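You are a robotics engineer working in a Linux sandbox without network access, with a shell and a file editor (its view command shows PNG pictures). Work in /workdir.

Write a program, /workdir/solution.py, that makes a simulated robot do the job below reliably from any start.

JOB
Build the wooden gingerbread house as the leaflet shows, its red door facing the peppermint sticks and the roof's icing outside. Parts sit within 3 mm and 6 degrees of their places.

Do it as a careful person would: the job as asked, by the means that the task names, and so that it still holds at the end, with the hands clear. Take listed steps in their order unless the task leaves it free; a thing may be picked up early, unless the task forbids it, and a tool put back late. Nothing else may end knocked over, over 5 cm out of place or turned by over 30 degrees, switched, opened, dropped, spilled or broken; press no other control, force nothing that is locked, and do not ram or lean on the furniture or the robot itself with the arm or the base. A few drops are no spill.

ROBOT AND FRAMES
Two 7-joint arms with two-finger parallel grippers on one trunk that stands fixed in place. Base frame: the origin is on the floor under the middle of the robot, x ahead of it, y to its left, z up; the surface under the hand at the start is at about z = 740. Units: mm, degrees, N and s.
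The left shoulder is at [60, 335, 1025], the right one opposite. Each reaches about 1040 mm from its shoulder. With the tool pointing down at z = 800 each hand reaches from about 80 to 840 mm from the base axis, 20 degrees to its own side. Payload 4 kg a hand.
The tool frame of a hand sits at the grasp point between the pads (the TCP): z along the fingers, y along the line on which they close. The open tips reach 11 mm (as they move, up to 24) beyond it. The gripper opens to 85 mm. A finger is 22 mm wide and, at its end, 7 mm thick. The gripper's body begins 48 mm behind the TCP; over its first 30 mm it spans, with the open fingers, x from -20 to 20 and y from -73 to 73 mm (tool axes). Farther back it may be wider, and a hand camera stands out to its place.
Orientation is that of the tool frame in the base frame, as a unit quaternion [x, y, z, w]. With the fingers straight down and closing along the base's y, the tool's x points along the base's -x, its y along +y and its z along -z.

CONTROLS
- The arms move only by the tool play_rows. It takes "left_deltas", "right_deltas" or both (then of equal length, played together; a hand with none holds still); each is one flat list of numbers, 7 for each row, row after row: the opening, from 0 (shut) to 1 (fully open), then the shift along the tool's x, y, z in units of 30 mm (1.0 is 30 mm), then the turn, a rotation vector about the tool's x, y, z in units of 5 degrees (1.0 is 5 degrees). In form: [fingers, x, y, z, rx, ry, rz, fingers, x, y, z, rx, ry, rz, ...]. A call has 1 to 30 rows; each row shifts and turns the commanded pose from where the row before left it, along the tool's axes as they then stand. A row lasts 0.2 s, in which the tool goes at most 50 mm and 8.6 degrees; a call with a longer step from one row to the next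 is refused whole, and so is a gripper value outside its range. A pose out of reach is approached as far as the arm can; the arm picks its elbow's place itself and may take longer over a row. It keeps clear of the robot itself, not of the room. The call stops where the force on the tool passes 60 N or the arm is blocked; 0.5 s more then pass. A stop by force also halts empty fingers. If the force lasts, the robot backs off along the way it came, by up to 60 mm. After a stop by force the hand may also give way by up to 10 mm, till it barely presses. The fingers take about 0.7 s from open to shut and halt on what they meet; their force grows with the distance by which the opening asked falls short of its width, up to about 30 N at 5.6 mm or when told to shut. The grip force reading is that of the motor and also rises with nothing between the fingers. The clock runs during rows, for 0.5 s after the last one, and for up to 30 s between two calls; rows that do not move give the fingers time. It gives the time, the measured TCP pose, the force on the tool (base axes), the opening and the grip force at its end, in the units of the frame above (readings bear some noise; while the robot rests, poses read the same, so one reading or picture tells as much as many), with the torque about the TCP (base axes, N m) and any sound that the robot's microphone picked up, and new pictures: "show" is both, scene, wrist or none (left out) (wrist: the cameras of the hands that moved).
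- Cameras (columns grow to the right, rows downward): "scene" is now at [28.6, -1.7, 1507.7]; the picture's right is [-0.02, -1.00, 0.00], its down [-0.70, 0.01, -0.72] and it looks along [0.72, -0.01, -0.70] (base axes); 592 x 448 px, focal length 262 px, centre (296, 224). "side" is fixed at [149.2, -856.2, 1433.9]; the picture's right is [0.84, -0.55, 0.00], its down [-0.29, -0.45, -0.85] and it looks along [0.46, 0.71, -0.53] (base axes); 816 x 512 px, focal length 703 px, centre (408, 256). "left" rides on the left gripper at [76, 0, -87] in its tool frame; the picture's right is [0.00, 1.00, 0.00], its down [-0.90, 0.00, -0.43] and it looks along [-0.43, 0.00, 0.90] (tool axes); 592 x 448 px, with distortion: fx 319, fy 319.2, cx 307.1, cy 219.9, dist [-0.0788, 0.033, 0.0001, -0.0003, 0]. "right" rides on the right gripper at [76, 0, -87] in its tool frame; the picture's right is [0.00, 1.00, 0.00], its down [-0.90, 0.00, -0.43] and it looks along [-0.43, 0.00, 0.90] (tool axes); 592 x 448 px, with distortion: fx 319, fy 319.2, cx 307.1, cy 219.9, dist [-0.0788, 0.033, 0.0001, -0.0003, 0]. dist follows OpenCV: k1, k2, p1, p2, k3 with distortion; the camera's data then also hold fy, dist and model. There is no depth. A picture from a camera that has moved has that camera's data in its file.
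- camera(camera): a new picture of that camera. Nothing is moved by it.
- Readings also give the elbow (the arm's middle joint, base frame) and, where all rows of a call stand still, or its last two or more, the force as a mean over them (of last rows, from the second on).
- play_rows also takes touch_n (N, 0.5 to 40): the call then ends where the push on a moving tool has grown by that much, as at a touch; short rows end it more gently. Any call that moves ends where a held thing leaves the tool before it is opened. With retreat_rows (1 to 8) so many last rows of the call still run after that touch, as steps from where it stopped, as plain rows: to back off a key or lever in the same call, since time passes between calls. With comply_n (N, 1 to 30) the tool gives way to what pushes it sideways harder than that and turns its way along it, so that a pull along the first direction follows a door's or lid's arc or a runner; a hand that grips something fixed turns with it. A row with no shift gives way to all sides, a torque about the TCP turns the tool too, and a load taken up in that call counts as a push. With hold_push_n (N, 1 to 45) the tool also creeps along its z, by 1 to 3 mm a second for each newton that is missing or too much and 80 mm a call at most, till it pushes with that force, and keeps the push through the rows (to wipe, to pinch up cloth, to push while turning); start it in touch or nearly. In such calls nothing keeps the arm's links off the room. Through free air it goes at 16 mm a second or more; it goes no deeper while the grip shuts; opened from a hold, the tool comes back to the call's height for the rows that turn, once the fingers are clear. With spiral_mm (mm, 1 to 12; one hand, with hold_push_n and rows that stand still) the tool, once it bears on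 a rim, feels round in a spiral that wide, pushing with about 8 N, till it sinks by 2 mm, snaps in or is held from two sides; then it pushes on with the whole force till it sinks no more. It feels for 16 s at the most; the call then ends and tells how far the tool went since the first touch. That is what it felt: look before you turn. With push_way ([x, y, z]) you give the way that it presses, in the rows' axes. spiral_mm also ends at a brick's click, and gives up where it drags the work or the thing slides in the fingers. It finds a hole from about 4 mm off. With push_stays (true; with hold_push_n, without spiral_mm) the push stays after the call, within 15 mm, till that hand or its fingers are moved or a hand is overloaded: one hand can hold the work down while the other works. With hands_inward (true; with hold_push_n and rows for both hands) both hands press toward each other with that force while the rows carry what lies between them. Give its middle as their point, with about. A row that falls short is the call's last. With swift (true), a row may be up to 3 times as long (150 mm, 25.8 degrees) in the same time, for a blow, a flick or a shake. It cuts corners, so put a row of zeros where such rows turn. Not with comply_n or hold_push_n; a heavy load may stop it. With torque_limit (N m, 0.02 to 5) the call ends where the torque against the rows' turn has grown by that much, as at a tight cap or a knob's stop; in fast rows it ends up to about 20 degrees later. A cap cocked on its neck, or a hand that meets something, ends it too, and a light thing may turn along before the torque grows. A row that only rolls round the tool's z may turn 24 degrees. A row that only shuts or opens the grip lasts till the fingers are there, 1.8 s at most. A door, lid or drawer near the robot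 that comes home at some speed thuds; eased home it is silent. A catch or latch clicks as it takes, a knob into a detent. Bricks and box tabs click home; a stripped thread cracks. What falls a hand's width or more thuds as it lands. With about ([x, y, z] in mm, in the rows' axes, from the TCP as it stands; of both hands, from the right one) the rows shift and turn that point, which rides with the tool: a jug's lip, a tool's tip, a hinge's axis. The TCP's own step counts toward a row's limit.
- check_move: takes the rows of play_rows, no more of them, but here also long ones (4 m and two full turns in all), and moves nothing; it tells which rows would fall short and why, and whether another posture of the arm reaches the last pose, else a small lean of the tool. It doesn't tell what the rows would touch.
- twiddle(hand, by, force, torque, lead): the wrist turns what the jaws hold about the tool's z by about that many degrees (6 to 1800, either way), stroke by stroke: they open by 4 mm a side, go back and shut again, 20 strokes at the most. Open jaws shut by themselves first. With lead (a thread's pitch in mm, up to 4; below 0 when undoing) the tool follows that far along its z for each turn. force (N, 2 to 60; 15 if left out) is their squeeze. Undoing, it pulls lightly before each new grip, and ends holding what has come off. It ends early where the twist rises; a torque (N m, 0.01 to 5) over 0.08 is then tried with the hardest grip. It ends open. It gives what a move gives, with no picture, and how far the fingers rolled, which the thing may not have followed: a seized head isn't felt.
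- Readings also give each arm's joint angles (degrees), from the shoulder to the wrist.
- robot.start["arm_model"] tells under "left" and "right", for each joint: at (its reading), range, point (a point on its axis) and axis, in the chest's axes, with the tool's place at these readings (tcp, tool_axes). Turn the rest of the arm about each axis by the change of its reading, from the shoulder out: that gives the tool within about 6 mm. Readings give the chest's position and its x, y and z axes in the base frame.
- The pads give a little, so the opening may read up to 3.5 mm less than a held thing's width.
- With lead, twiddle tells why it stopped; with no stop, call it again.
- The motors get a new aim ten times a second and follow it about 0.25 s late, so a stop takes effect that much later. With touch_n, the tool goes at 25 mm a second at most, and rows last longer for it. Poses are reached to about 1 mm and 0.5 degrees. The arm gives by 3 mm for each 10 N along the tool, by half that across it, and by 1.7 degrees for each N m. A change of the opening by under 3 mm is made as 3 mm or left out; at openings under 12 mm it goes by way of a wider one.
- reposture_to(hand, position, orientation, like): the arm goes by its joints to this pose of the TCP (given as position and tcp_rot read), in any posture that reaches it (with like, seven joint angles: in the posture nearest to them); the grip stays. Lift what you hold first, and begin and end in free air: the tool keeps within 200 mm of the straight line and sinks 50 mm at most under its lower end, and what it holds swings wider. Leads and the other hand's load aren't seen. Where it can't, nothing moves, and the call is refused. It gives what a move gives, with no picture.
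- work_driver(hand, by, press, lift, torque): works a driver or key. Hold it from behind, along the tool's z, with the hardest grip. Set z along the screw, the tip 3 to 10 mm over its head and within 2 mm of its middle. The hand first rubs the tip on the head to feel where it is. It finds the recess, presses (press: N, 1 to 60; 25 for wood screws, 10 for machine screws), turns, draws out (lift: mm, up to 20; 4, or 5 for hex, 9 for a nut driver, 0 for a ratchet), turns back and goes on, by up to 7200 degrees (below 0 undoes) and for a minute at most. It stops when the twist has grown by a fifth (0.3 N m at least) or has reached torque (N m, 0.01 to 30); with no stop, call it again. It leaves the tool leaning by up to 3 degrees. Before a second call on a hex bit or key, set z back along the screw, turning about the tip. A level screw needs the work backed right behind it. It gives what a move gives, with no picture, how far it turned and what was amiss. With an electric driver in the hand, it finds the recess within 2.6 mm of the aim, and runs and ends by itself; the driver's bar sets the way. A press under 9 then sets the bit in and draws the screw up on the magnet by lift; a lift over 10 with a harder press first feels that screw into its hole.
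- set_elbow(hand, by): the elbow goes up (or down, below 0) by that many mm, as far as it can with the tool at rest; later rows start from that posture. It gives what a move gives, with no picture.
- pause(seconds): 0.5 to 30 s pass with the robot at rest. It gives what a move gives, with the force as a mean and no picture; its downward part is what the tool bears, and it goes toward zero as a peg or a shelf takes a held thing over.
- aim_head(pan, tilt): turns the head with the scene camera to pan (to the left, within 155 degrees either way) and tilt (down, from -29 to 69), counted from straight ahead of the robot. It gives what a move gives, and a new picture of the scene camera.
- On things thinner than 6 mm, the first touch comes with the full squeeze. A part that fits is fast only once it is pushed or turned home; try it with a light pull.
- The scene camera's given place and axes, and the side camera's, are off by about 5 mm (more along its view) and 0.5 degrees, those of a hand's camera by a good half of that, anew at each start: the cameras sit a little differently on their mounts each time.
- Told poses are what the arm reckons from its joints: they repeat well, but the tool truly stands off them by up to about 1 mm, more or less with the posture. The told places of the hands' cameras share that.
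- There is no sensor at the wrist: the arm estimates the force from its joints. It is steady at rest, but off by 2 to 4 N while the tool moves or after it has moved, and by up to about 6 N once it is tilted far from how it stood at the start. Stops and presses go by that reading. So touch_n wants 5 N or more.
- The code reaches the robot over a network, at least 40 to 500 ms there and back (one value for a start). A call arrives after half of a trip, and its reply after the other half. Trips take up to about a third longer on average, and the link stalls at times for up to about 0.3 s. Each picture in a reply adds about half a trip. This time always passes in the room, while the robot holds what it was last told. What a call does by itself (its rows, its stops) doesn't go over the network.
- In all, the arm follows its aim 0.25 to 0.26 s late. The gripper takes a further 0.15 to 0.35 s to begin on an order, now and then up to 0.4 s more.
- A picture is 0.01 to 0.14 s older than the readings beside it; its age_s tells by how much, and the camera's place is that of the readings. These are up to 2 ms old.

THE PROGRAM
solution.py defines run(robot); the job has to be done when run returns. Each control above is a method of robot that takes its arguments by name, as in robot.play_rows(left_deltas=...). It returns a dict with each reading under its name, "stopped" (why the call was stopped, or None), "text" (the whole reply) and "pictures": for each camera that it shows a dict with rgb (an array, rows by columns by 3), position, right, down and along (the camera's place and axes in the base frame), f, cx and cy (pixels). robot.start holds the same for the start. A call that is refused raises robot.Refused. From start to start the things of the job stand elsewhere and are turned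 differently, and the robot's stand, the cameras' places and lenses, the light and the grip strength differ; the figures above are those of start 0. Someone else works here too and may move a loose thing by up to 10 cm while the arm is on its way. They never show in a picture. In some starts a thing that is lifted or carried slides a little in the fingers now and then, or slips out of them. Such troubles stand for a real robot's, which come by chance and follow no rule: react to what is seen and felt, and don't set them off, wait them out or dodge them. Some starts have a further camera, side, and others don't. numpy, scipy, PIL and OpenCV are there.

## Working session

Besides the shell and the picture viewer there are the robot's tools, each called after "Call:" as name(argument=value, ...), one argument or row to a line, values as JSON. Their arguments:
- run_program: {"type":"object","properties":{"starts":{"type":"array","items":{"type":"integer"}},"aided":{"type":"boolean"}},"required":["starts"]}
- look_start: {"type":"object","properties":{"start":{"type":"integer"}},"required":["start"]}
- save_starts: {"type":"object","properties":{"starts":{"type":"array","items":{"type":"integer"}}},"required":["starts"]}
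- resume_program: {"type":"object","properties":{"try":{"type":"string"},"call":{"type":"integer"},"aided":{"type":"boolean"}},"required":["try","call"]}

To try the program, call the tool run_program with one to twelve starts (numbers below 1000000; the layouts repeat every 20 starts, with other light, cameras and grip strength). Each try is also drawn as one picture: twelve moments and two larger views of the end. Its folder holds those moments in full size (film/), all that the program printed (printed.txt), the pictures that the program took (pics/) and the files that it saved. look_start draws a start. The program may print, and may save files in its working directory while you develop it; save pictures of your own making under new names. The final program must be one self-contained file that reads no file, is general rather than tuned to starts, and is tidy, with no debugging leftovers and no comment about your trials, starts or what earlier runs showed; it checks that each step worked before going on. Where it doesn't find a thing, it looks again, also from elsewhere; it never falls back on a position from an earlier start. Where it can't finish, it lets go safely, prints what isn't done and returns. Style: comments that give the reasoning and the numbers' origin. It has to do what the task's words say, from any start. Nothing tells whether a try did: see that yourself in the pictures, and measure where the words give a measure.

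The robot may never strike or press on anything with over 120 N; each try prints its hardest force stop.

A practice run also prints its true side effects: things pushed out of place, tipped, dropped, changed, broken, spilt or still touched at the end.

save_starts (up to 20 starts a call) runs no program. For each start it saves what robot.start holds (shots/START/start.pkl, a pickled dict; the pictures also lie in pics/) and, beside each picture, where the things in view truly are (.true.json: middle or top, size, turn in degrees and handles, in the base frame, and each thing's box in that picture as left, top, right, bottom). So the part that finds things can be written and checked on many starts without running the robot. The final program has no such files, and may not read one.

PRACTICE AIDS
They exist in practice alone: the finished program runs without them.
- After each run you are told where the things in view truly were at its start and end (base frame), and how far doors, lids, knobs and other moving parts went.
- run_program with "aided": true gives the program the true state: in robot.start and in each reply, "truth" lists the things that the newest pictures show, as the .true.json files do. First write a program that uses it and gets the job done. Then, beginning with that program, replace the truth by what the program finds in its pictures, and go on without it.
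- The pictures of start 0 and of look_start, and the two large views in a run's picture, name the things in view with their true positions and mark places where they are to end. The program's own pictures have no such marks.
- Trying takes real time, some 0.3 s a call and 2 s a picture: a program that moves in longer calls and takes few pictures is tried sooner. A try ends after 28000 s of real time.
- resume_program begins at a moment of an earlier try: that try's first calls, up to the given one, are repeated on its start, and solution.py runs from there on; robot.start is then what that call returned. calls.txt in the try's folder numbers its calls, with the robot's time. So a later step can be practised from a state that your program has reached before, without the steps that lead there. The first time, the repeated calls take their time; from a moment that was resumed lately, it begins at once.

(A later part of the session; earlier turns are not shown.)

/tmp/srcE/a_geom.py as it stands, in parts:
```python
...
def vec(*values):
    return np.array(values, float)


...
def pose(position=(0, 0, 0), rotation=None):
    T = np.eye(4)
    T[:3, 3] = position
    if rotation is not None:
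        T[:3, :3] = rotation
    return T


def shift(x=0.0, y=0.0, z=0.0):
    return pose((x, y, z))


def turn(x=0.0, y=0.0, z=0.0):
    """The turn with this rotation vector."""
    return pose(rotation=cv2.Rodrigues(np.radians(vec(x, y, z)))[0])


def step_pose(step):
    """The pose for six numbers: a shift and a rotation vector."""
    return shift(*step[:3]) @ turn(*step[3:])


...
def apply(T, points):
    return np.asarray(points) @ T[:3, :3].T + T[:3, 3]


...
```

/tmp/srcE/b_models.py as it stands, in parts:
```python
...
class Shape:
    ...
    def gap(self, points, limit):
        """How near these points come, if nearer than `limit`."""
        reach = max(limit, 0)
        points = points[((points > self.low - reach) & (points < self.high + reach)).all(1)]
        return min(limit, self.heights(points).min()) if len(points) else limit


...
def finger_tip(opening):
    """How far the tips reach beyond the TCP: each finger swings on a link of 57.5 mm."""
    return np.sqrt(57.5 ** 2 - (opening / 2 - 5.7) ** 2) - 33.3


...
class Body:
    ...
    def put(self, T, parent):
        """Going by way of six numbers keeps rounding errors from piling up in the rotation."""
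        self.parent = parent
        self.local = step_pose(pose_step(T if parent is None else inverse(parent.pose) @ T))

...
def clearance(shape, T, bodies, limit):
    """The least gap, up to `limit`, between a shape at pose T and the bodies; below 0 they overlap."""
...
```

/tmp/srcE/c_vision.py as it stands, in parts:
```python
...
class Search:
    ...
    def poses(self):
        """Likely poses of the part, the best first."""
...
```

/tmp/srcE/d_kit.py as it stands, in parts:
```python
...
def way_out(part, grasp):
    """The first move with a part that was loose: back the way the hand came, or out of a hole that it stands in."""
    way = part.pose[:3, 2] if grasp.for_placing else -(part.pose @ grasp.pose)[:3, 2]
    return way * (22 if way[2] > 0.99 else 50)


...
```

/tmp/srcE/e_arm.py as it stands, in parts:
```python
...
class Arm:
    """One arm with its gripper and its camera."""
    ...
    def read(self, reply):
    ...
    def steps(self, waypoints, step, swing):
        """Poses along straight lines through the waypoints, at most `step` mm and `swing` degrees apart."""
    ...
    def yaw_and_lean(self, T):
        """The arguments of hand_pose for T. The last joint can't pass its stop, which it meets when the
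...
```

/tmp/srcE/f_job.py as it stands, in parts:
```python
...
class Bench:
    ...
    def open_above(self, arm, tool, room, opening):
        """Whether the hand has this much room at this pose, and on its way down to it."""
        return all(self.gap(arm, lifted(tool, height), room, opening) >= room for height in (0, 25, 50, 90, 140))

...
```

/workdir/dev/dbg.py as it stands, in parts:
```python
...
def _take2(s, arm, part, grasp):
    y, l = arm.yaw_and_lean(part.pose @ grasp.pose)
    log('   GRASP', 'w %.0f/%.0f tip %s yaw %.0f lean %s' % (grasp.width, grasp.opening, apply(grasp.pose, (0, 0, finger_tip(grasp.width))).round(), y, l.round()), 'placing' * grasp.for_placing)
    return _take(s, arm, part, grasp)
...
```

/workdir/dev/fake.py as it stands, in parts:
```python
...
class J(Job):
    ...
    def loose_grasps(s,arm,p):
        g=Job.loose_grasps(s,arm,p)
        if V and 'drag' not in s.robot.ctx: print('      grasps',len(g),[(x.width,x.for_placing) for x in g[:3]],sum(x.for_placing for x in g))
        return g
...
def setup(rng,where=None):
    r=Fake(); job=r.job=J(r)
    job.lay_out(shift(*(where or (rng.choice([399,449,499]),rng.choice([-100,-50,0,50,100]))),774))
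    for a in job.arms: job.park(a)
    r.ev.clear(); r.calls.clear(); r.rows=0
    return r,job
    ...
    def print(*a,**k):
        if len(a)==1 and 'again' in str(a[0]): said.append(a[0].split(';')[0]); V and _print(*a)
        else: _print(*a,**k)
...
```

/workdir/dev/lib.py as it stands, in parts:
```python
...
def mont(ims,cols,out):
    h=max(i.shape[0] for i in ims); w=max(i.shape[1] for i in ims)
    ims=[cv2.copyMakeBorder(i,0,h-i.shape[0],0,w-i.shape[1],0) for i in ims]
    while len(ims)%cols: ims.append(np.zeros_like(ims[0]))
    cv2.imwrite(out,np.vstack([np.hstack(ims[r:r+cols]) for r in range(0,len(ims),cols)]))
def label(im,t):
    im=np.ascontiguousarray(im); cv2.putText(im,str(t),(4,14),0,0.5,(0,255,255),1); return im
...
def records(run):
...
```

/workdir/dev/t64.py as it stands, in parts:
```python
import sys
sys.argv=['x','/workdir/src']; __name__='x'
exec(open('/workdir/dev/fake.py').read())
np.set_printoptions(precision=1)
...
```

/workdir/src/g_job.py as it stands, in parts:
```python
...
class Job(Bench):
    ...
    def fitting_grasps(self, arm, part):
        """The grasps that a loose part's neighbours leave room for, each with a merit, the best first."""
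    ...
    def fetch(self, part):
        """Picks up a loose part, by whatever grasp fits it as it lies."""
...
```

```bash
cd /workdir; sed -n 670,900p runs/043_start164/log.txt | grep -v "loose_grasps\|^.*   fit\|poke" | cut -c1-190 | head -70; python - <<'E'
exec(open('/workdir/dev/lib.py').read())
R=records('043_start164'); ims=[]
for i in (502,506,510,536,540,544):
    for j in range(i-1,i+3):
        n,kw,r=R[j]
        if n=='camera': ims.append(label(list(r['pictures'].values())[0]['rgb'][:,:,::-1],j)); break
mont(ims,3,'/workdir/v/a.png')
E
```

```text
[528 856]    move right   at [ 327.76 -126.84  859.17] err [-1.19  0.22  0.04] 0.10 w 0.0 q [-53  64 -58 138 -41  13  52]
[529 858]    move right   at [328.96 -83.54 834.37] err [0.01 0.21 0.24] 0.00 w 0.0 q [-46  76 -63 138 -43  -2  53]
[531 868]    move right 10  at [ 442.16 -144.54  831.37] err [-0.32 -0.76 -0.34] 0.11 w 0.0 q [-43  63 -46 116 -37  31  47]
[532 871]    move right   at [ 430.56 -187.84  859.27] err [0.1  0.18 0.02] 0.00 w 0.0 q [-49  58 -45 117 -34  39  45]
[532 871] TROUBLE in drag the right tree had to be moved clear
[532 871] TROUBLE in fetch the right tree had to be moved clear
[532 871] inspect
[534 876]    move right   at [ 428.36 -309.94 1014.27] err [1.31 0.66 0.44] 0.29 w 0.0 q [-40  18 -55 100  15  70  70]
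[537 882]    move right   at [312.96  -0.94 939.67] err [-0.88  0.16 -0.67] 0.35 w 85.2 q [ 23  28 -59 111  51  61  73]
[541 888]    move right   at [ 398.03   60.29 1015.33] err [ 0.23  0.08 -0.25] 0.16 w 85.2 q [ 26  36 -42  71  24  81  23]
[545 894]    move right   at [481.29  -0.83 941.03] err [-0.47  0.28  0.69] 0.38 w 85.2 q [ 23  51 -22  53   4  94 -40]
[547 895] verify right window gable
[549 897]    move right   at [494.97  -0.83 948.16] err [-0.44  0.17  0.62] 0.43 w 85.2 q [ 27  38 -18  73  12  71 -46]
[551 898] look_closely window gable
[551 898]    best window gable match 0.89 n 118 at [476.81  -0.48 826.44] tilt 4 truth-model [1.19 0.48 0.56] yaw -90.0 tilt 4
[551 898]    best window gable match 0.88 n 115 at [476.89  -0.5  826.55] tilt 4 truth-model [1.11 0.5  0.45] yaw -90.0 tilt 4
[551 898]    best window gable match 0.86 n 145 at [476.91  -0.48 826.3 ] tilt 4 truth-model [1.09 0.48 0.7 ] yaw -90.0 tilt 4
[551 898]   -> look_closely True
[551 898]   -> verify False
[551 898]   -> inspect False
[551 898] inspect
[553 903]    move right   at [481.99  -1.59 940.05] err [ 0.26 -0.7  -0.55] 0.22 w 85.2 q [ 24  50 -20  54   3  94 -39]
[557 909]    move right   at [ 397.27   60.47 1016.  ] err [-0.51  0.05  0.16] 0.34 w 85.2 q [ 27  36 -42  71  23  82  24]
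[561 915]    move right   at [313.75  -0.75 940.21] err [-0.06  0.14 -0.38] 0.36 w 85.2 q [ 23  27 -58 112  51  60  73]
[563 916] verify right door gable
[563 916]   -> verify True
[563 916] verify right right roof panel
[565 919]    move right   at [366.11 -32.98 970.78] err [ 0.8   0.32 -0.17] 0.14 w 85.2 q [ 10  25 -62 109  48  61  86]
[569 927]    move right   at [490.61 -33.67 971.18] err [ 0.14 -0.36  0.22] 0.23 w 85.2 q [ 21  48 -20  53   2  97 -36]
[573 933]    move right   at [427.43 -59.06 935.44] err [-0.46  1.19 -0.44] 0.36 w 85.2 q [  19   21   -6  106  -22   46 -101]
[575 934] look_closely right roof panel
[575 934]    best right roof panel match 0.92 n 1881 at [435.73 -32.92 865.66] tilt 50 truth-model [ 1.27 -0.08 -0.66] yaw 0.0 tilt 50
[575 934]    best right roof panel match 0.92 n 1883 at [435.74 -32.92 865.67] tilt 50 truth-model [ 1.26 -0.08 -0.67] yaw 0.0 tilt 50
[575 934]    best right roof panel match 0.92 n 1883 at [435.74 -32.92 865.67] tilt 50 truth-model [ 1.26 -0.08 -0.67] yaw 0.0 tilt 50
[575 934]   -> look_closely True
[575 934]   -> verify False
[575 934]   -> inspect False
[575 934] inspect
[577 946]    move right   at [481.92  -0.17 941.76] err [0.04 0.26 0.82] 0.20 w 85.2 q [ 24  50 -19  53   2  94 -39]
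[581 951]    move right   at [ 397.62   60.87 1016.19] err [-0.3  -0.01  0.01] 0.23 w 85.2 q [ 28  35 -40  71  22  82  24]
[585 957]    move right   at [313.55  -0.01 940.47] err [-0.41  0.42 -0.46] 0.31 w 85.2 q [ 24  27 -57 112  51  60  73]
[587 958] verify right door gable
[587 958]   -> verify True
[587 958] verify right right wall
[587 958]   -> verify True
[587 958] verify right left wall
[587 958]   -> verify True
[587 958] verify right left roof panel
[589 960]    move right   at [366.03  32.17 970.48] err [ 0.95 -0.28 -0.29] 0.22 w 85.2 q [ 23  31 -57  99  50  67  83]
[593 966]    move right   at [427.53  34.37 940.61] err [-0.13  0.76 -0.03] 0.16 w 85.2 q [ 22  39 -40  80  26  70  26]
[597 972]    move right   at [490.14  31.79 969.82] err [-0.1  -0.66 -0.94] 0.19 w 85.2 q [ 28  54 -19  41   2 102 -42]
[599 973] look_closely left roof panel
[599 973]    best left roof panel match 0.95 n 1853 at [433.56  32.45 865.36] tilt 50 truth-model [ 1.44  0.55 -0.36] yaw 180.0 tilt 50
[599 973]    best left roof panel match 0.95 n 1856 at [433.56  32.45 865.36] tilt 50 truth-model [ 1.44  0.55 -0.36] yaw 180.0 tilt 50
[599 973]    best left roof panel match 0.95 n 1856 at [433.56  32.45 865.36] tilt 50 truth-model [ 1.44  0.55 -0.36] yaw 180.0 tilt 50
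[599 973]   -> look_closely True
[599 973]   -> verify False
[599 973]   -> inspect False
[599 973] inspect
[601 982]    move right   at [481.58  -1.02 941.06] err [ 0.02 -0.66  0.31] 0.34 w 85.2 q [ 23  50 -21  54   4  93 -40]
[605 988]    move right   at [ 397.51   61.7  1016.68] err [-0.09  0.76  0.68] 0.27 w 85.2 q [ 27  36 -42  70  24  82  23]
[609 994]    move right   at [313.29   0.1  940.16] err [-0.35  0.46 -0.6 ] 0.12 w 85.2 q [ 23  27 -59 111  51  61  73]
[611 995] verify right door gable
[611 995]   -> verify True
[611 995] verify right right wall
[611 995]   -> verify True
[611 995] verify right left wall
[611 995]   -> verify True
[611 995] verify right chimney
[613 998]    move right   at [400.58  -0.46 972.62] err [-0.07  0.09 -0.39] 0.22 w 85.2 q [ 15  30 -58 100  50  64  89]
```

View /workdir/v/a.png

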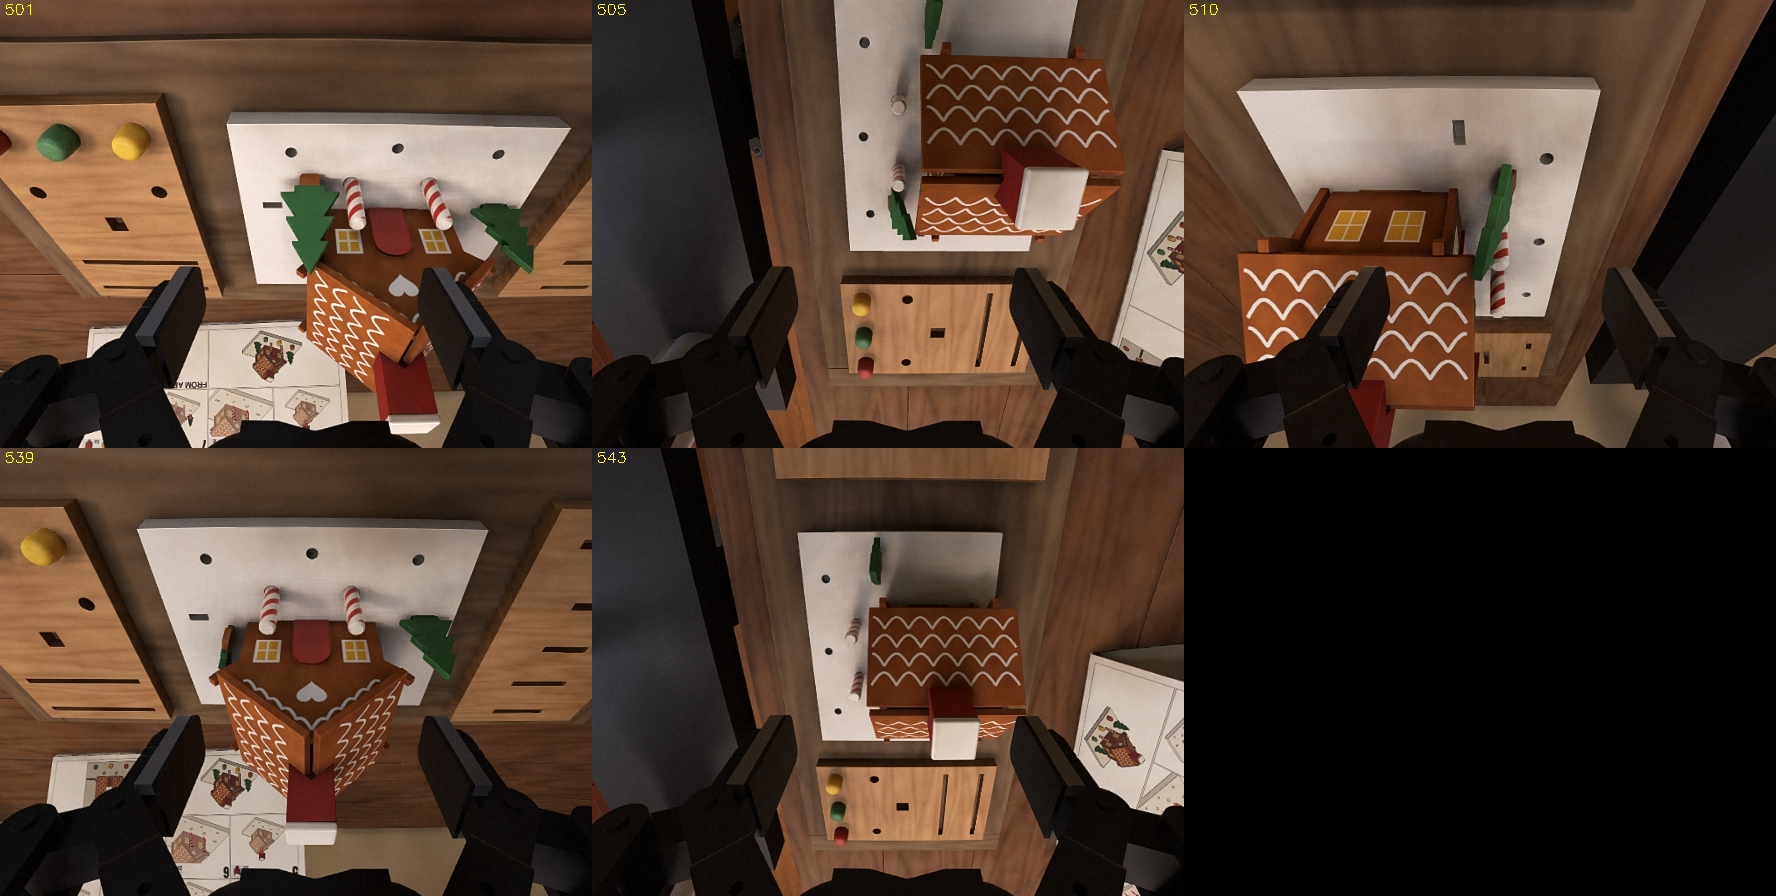

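```bash
cd /workdir; cat > dev/t65.py <<'E'
import sys,os
os.environ['V']='1'
sys.argv=['x',sys.argv[1] if len(sys.argv)>1 else '/workdir/src']; __name__='x'
exec(open('/workdir/dev/fake.py').read())
np.set_printoptions(precision=1)
rng=np.random.default_rng(0)
r,job=setup(rng,(399,0)); kit=job.kit; p=kit.parts[10]
for o in kit.parts[:10]: o.parent,o.local,o.state=kit.base,o.place,'placed'
T=turn(y=14); p.put(pose(vec(353.5,-66.5,815)-apply(T,p.shape.middle))@T,None); p.state='loose'; p.troubles=1
others=[b for b in kit.bodies if b is not p]
print([(b.name,round(clearance(p.shape,p.pose,[b],10),1)) for b in others if clearance(p.shape,p.pose,[b],10)<10])
arm=job.right
fg=job.fitting_grasps(arm,p); print(len(fg),collections.Counter(g.width for m,g in fg))
for m,g in fg[:40:2]:
    tool=p.pose@g.pose; y,l=arm.yaw_and_lean(tool)
    sp=[round(min(job.gap(arm,tool@shift(z=-b),5,o,[p]) for b in(3,12,25,50)),1) for o in(g.width+11,g.width+6)]
    snag=min(clearance(p.shape,pose(s*way_out(p,g))@p.pose,others,0) for s in(.4,.7,1))
    print('%.1f w%.0f'%(m,g.width),apply(g.pose,(0,0,finger_tip(g.width))),'yaw %.0f'%y,l,sp,'snag %.1f'%snag,job.open_above(arm,tool@shift(z=-50),6,g.width+6))
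G=job.loose_grasps(arm,p); print(len(G))
try: job.fetch(p)
except Trouble as e: print(e)
print(p.state,p.middle)
E
python dev/t65.py 2>&1 | cut -c1-200 | head -70
```

```text
[('snow base', np.float64(0.1)), ('right roof panel', np.float64(1.8)), ('right stick', np.float64(3.7))]
2 Counter({6.0: 2})
1.1 w6 [ 0.   2.2 30.8] yaw -278 [60.4  8.4] [np.float64(1.5), np.float64(3.1)] snag 0.0 True
      grasps 2 [(6.0, False), (6.0, False)] 0
2
   fetch ['right tree'] [-42.2  19.7 -60.   99.5  17.9  71.2  67.8] [-42.4  19.6 -59.9  99.6  17.9  71.2  67.9] [(array([-45.5, -66.5,  41. ]), array([ 2.,  0., 10.]))] 2s
      grasps 2 [(6.0, False), (6.0, False)] 0
held [ 359.5 -109.8  839.3]
```

```bash
cd /workdir; cat > dev/t66.py <<'E'
exec(open('/workdir/dev/lib.py').read())
import sys
R=records(sys.argv[1]); a,b=int(sys.argv[2]),int(sys.argv[3])
class Rb: start=R[0][2]
arms={n:Arm(Rb,n) for n in ('left','right')}; last=R[0][2]
np.set_printoptions(precision=0)
for i,(n,kw,r) in enumerate(R[:b+1]):
    if i>=a and n in('play_rows','check_move'):
        name='left' if 'left_deltas' in kw else 'right'; arm=arms[name]; arm.read(last)
        T=arm.at; poses=[]
        for row in np.reshape(kw[name+'_deltas'],(-1,7)): T=T@step_pose(np.r_[row[1:4]*30,row[4:]*5]); poses.append(T)
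        Q=np.array(list(itertools.accumulate(arm.steps(poses,30,7.5),arm.solve,initial=arm.joints)))
        print(i,n,len(poses),arm.joints,'pred',Q[-1],'min j2 %.0f j6 %.0f exc %.0f'%(Q[:,1].min(),Q[:,5].min(),max(map(arm.excess,Q))),'real',r.get(name+'_joint angles'))
    if isinstance(r,dict) and 'left_position' in r: last=r
E
python dev/t66.py 043_start164 524 533
```

```text
524 play_rows 18 [ 27.  36. -42.  71.  23.  82.  24.] pred [ 24.  50. -20.  54.   3.  93. -39.] min j2 36 j6 79 exc -19 real [23.9, 50.3, -19.9, 54.0, 2.8, 93.2, -39.4]
527 check_move 6 [ 24.  50. -20.  54.   3.  93. -39.] pred [-40.  66. -50. 138. -94.  14. 104.] min j2 19 j6 14 exc -7 real None
528 play_rows 15 [ 24.  50. -20.  54.   3.  93. -39.] pred [-43.  54. -41. 138. -67.  28.  80.] min j2 19 j6 28 exc -7 real [-52.7, 64.5, -57.6, 137.7, -41.1, 13.4, 52.4]
529 play_rows 5 [-53.  64. -58. 138. -41.  13.  52.] pred [-46.  76. -63. 138. -43.  -2.  54.] min j2 64 j6 -2 exc -7 real [-46.4, 75.7, -62.9, 138.3, -42.6, -1.8, 52.9]
530 play_rows 30 [-46.  76. -63. 138. -43.  -2.  53.] pred [-44.  65. -51. 124. -39.  22.  49.] min j2 65 j6 -2 exc -7 real [-44.1, 65.0, -50.0, 123.4, -39.6, 22.8, 50.1]
531 play_rows 14 [-44.  65. -50. 123. -40.  23.  50.] pred [-43.  63. -46. 116. -37.  31.  47.] min j2 63 j6 23 exc -22 real [-43.0, 63.0, -46.1, 116.3, -36.7, 31.3, 46.6]
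532 play_rows 7 [-43.  63. -46. 116. -37.  31.  47.] pred [-49.  58. -45. 117. -34.  39.  45.] min j2 58 j6 30 exc -26 real [-48.7, 57.6, -44.8, 116.6, -33.9, 39.4, 45.1]
533 check_move 6 [-49.  58. -45. 117. -34.  39.  45.] pred [-41.  18. -57. 100.  16.  71.  70.] min j2 18 j6 39 exc -28 real None
```

```bash
cd /workdir && ls && ls keep src dev && wc -l src/*.py && cat dev/mk.sh
```

```text
__pycache__
dev
keep
pics
runs
shots
solution.py
src
start0
v
dev:
P.json
base.py
both.sh
cal.py
dbg.py
drop.py
drop2.py
drop3.py
e1.py
e2.py
e3.py
e4.py
e5.py
e6.py
e7.py
ed.py
fake.py
found.pkl
hyb.py
last.py
lds.py
lg.sh
lib.py
logm.py
mid.py
mid2.py
mk.sh
mkhold.py
mkload.py
mkload2.py
mksmp.py
mont.py
mounts.pkl
old_e_arm.py
pv.py
r1.py
r2.py
rec.py
replay.py
shapes.py
smp.py
smp2.py
t1.py
t10.py
t11.py
t12.py
t13.py
t14.py
t15.py
t16.py
t17.py
t18.py
t19.py
t2.py
t20.py
t21.py
t22.py
t23.py
t24.py
t25.py
t26.py
t27.py
t28.py
t29.py
t3.py
t30.py
t31.py
t32.py
t33.py
t34.py
t35.py
t36.py
t37.py
t38.py
t39.py
t4.py
t40.py
t41.py
t42.py
t43.py
t44.py
t45.py
t46.py
t47.py
t48.py
t49.py
t5.py
t50.py
t51.py
t52.py
t53.py
t54.py
t55.py
t56.py
t57.py
t58.py
t59.py
t6.py
t60.py
t61.py
t62.py
t63.py
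t64.py
t65.py
t66.py
t7.py
t8.py
t9.py
tr.py
vis.py
x1.py
x2.py

keep:
solution_022.py
solution_036.py
src_022
src_036

src:
a_geom.py
b_models.py
c_vision.py
d_kit.py
e_arm.py
f_job.py
g_job.py
    79 src/a_geom.py
   346 src/b_models.py
   387 src/c_vision.py
   196 src/d_kit.py
   232 src/e_arm.py
   334 src/f_job.py
   550 src/g_job.py
  2124 total
#!/bin/bash
# usage: mk.sh file...  -> solution.py from the library and these files
cd /workdir; cat src/[a-y]_*.py "$@" > solution.py; python -m py_compile solution.py && wc -l solution.py
```

```bash
cd /workdir && grep -n "def \|^class " src/*.py | head -300
```

```text
src/a_geom.py:25:def vec(*values):
src/a_geom.py:29:def unit(v):
src/a_geom.py:33:def ranked(rated):
src/a_geom.py:38:def pose(position=(0, 0, 0), rotation=None):
src/a_geom.py:46:def shift(x=0.0, y=0.0, z=0.0):
src/a_geom.py:50:def turn(x=0.0, y=0.0, z=0.0):
src/a_geom.py:55:def step_pose(step):
src/a_geom.py:60:def pose_step(T):
src/a_geom.py:64:def inverse(T):
src/a_geom.py:68:def apply(T, points):
src/a_geom.py:72:def apart(A, B):
src/b_models.py:21:def along(corners, spacing):
src/b_models.py:31:def ring(points):
src/b_models.py:35:class Solid:
src/b_models.py:40:    def __init__(self, paint, *polygons):
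src/b_models.py:49:def prism(paint, outline, low=-PLATE / 2, high=PLATE / 2):
src/b_models.py:54:def rectangle(left, right, low, high):
src/b_models.py:58:def box(paint, x, y, z):
src/b_models.py:62:def circle(x, y, radius, sides=16):
src/b_models.py:67:def turned(paint, *levels, sides=16):
src/b_models.py:72:def mirrored(outline):
src/b_models.py:76:def stroke(line, width):
src/b_models.py:82:class Print:
src/b_models.py:85:    def __init__(self, axis, level, *figures):
src/b_models.py:98:    def paint_over(self, points, paints):
src/b_models.py:106:class Stripes:
src/b_models.py:111:    def __init__(self, radius, low, high, period, width, start):
src/b_models.py:120:    def paint_over(self, points, paints):
src/b_models.py:126:class Shape:
src/b_models.py:129:    def __init__(self, solids, prints=(), spacing=1.5):
src/b_models.py:137:    def edges(self):
src/b_models.py:143:    def frame(self):
src/b_models.py:150:    def skin(self):
src/b_models.py:167:    def heights(self, points):
src/b_models.py:171:    def gap(self, points, limit):
src/b_models.py:178:def tab(width, paint='ginger'):
src/b_models.py:185:def windows(near, far, low, high):
src/b_models.py:203:def gable(with_door):
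src/b_models.py:219:def wall():
src/b_models.py:224:def tree():
src/b_models.py:230:def roof():
src/b_models.py:241:def chimney():
src/b_models.py:249:def stick():
src/b_models.py:254:def gumdrop(colour):
src/b_models.py:259:def slot(x, y, length_x, length_y):
src/b_models.py:263:def snow_base():
src/b_models.py:273:def slotted_block(holes):
src/b_models.py:277:def link(a, b, thickness, width):
src/b_models.py:284:def finger_tip(opening):
src/b_models.py:290:def gripper(opening):
src/b_models.py:312:def knuckles(opening):
src/b_models.py:317:class Body:
src/b_models.py:320:    def __init__(self, name, shape, local, parent=None):
src/b_models.py:324:    def pose(self):
src/b_models.py:327:    def put(self, T, parent):
src/b_models.py:333:    def middle(self):
src/b_models.py:337:def clearance(shape, T, bodies, limit):
src/c_vision.py:8:class View:
src/c_vision.py:11:    def __init__(self, picture, mount=np.eye(4), white=(200, 200, 200), world=np.eye(4)):
src/c_vision.py:23:    def distort(self, x, y):
src/c_vision.py:29:    def project(self, points):
src/c_vision.py:34:    def rays(self, pixels):
src/c_vision.py:41:    def shows(self, pixels, margin=2):
src/c_vision.py:44:    def sample(self, pixels, image=None):
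src/c_vision.py:52:def cast(view, pixels, bodies):
src/c_vision.py:91:def tint_first(contrast):
src/c_vision.py:96:class Edges:
src/c_vision.py:101:    def __init__(self, view, bodies, scene, reach):
src/c_vision.py:133:    def search(self, contrast, reach):
src/c_vision.py:155:    def rates(self, frame):
src/c_vision.py:161:class Fit:
src/c_vision.py:171:    def __init__(self, body, views, scene, doubt, frame=None, riders=(), reaches=(6, 3)):
src/c_vision.py:188:    def solve(self, rates, found, merit, prior, reach):
src/c_vision.py:203:def sweep(view, body, riders, span, turns, step):
src/c_vision.py:238:class Evidence:
src/c_vision.py:241:    def __init__(self, view, part, scene):
src/c_vision.py:264:    def stripiness(rgb):
src/c_vision.py:269:    def likelihood(rgb, colour, spread):
src/c_vision.py:278:    def gain(self, points, paints, normals=None):
src/c_vision.py:291:class Search:
src/c_vision.py:295:    def __init__(self, part, views, scene, cells):
src/c_vision.py:308:    def scores(self, middles, turns, count):
src/c_vision.py:318:    def climb(self, middles, turns, keep, count, stride, swing):
src/c_vision.py:332:    def poses(self):
src/c_vision.py:357:def best_fit(part, views, scene, guesses):
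src/c_vision.py:381:def locate(part, views, scene, cells, guesses=()):
src/d_kit.py:9:class Part(Body):
src/d_kit.py:12:    def __init__(self, name, kind, shape, block, seat, place):
src/d_kit.py:23:    def off(self, home):
src/d_kit.py:32:def roof_place(side, slope=SLOPE):
src/d_kit.py:38:class Kit:
src/d_kit.py:45:    def __init__(self, where):
src/d_kit.py:77:    def on(self, holder):
src/d_kit.py:81:    def bodies(self):
src/d_kit.py:89:class Grasp(typing.NamedTuple):
src/d_kit.py:97:def placing_grasps(part, side):
src/d_kit.py:109:def pinches(part):
src/d_kit.py:133:def shallow_grasps(part):
src/d_kit.py:139:def hold(part, tool, width):
src/d_kit.py:149:def way_out(part, grasp):
src/d_kit.py:155:def room_between(first, second):
src/d_kit.py:162:def takeovers(part, grasp, side):
src/d_kit.py:168:def room_to_take_over(part, grasp, side):
src/d_kit.py:176:def stopgaps(part, grasp, side):
src/d_kit.py:178:    def is_handy(tool):
src/d_kit.py:182:    def has_room(option):
src/d_kit.py:193:def useful(part, grasps, side):
src/e_arm.py:5:class Trouble(Exception):
src/e_arm.py:9:class Shortfall(Trouble):
src/e_arm.py:13:class Failure(Exception):
src/e_arm.py:17:def hand_pose(position, yaw, lean=(0, 0)):
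src/e_arm.py:22:class Arm:
src/e_arm.py:31:    def __init__(self, robot, name):
src/e_arm.py:46:    def at(self):
src/e_arm.py:49:    def read(self, reply):
src/e_arm.py:62:    def steps(self, waypoints, step, swing):
src/e_arm.py:71:    def deltas(self, poses):
src/e_arm.py:77:    def can_follow(self, waypoints, then=(), at_ease=True):
src/e_arm.py:84:    def linkage(self, joints):
src/e_arm.py:93:    def solve(self, joints, goal, rise=0):
src/e_arm.py:109:    def excess(self, joints):
src/e_arm.py:114:    def elbow_gap(self, joints):
src/e_arm.py:120:    def foresee(self, joints, poses):
src/e_arm.py:131:    def safe_stretch(self, poses):
src/e_arm.py:140:    def stays_at_ease(self, waypoints):
src/e_arm.py:152:    def move(self, *waypoints, step=40.0, swing=7.5, touch=None):
src/e_arm.py:171:    def grip(self, opening):
src/e_arm.py:175:    def reposture(self, goal):
src/e_arm.py:180:    def look(self):
src/e_arm.py:190:    def yaw_and_lean(self, T):
src/e_arm.py:199:    def outward_yaw(self, T):
src/e_arm.py:203:    def between(self, A, B, mm=400, degrees=30):
src/e_arm.py:212:def calibrate(arm, base, sightings):
src/e_arm.py:221:    def misses(x):
src/f_job.py:9:def lifted(T, height):
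src/f_job.py:13:class Bench:
src/f_job.py:16:    def __init__(self, robot):
src/f_job.py:22:    def other(self, arm):
src/f_job.py:25:    def arm_for(self, point):
src/f_job.py:35:    def gap(self, arm, tool, limit, opening, apart_from=()):
src/f_job.py:43:    def open_above(self, arm, tool, room, opening):
src/f_job.py:47:    def relief(self):
src/f_job.py:51:        def cells(points):
src/f_job.py:62:    def step_clear(self, arm):
src/f_job.py:66:        def room(aside):
src/f_job.py:78:    def routes(self, arm, goal):
src/f_job.py:103:    def try_travel(self, arm, goal, stay_high=False, then=(), at_ease=True):
src/f_job.py:118:    def travel(self, arm, goal, stay_high=False):
src/f_job.py:126:    def park(self, arm):
src/f_job.py:150:    def look(self, arm):
src/f_job.py:155:    def look_from(self, arm, yaw, target, distances, part=None):
src/f_job.py:169:    def look_round(self, arm, target, distances, part=None, count=3):
src/f_job.py:183:    def lay_out(self, where):
src/f_job.py:189:    def find_base(self, pictures):
src/f_job.py:199:    def calibrate(self, arm, agreed=None):
src/f_job.py:221:    def follow(self, holder, view, tilt=0.01):
src/f_job.py:231:        def fitted(riders):
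src/f_job.py:251:    def go_over(self, arm, holder, goal):
src/f_job.py:267:    def pinpoint(self, part, views):
src/f_job.py:280:    def close_views(self, arm, part):
src/f_job.py:283:    def look_closely(self, part, views):
src/f_job.py:292:    def find(self, part):
src/f_job.py:317:    def seems_home(self, part, views):
src/f_job.py:325:    def verify(self, arm, part, views):
src/g_job.py:5:class Job(Bench):
src/g_job.py:10:    def take(self, arm, part, grasp):
src/g_job.py:29:    def pick(self, part):
src/g_job.py:43:    def fitting_grasps(self, arm, part):
src/g_job.py:45:        def room(tool, width):
src/g_job.py:48:        def lean(tool):
src/g_job.py:51:        def deepened(tool, width):
src/g_job.py:70:    def loose_grasps(self, arm, part):
src/g_job.py:96:    def fetch(self, part):
src/g_job.py:119:    def poke(self, arm, part, point, normal, way):
src/g_job.py:146:    def drag_ways(self, arm, part):
src/g_job.py:152:        def overlap(way):
src/g_job.py:155:        def merit(way):
src/g_job.py:171:    def drag(self, arm, part):
src/g_job.py:188:    def meetings(self, giver, grasp):
src/g_job.py:200:        def free(T):
src/g_job.py:211:    def hand_over(self, giver):
src/g_job.py:220:        def meet(T, grasp):
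src/g_job.py:236:        def check_room():
src/g_job.py:267:    def measure_hold(self, arm, views):
src/g_job.py:277:    def look_at_load(self, arm):
src/g_job.py:307:    def choose_place(self, arm, part):
src/g_job.py:309:        def cost(place):
src/g_job.py:315:    def let_go(self, arm, place, opening):
src/g_job.py:320:    def insert(self, arm, part):
src/g_job.py:325:        def tool(height, aside=(0, 0), yaw=0.0):
src/g_job.py:338:        def feel(aside):
src/g_job.py:370:    def lay_roof(self, arm, part):
src/g_job.py:374:        def tool(height):
src/g_job.py:405:    def straighten(self, part):
src/g_job.py:425:    def prepare(self, attempt):
src/g_job.py:437:    def inspect(self):
src/g_job.py:450:    def advance(self, part):
src/g_job.py:479:    def build(self):
src/g_job.py:514:    def set_down(self, arm):
src/g_job.py:533:    def clear_hands(self):
src/g_job.py:542:def run(robot):
```

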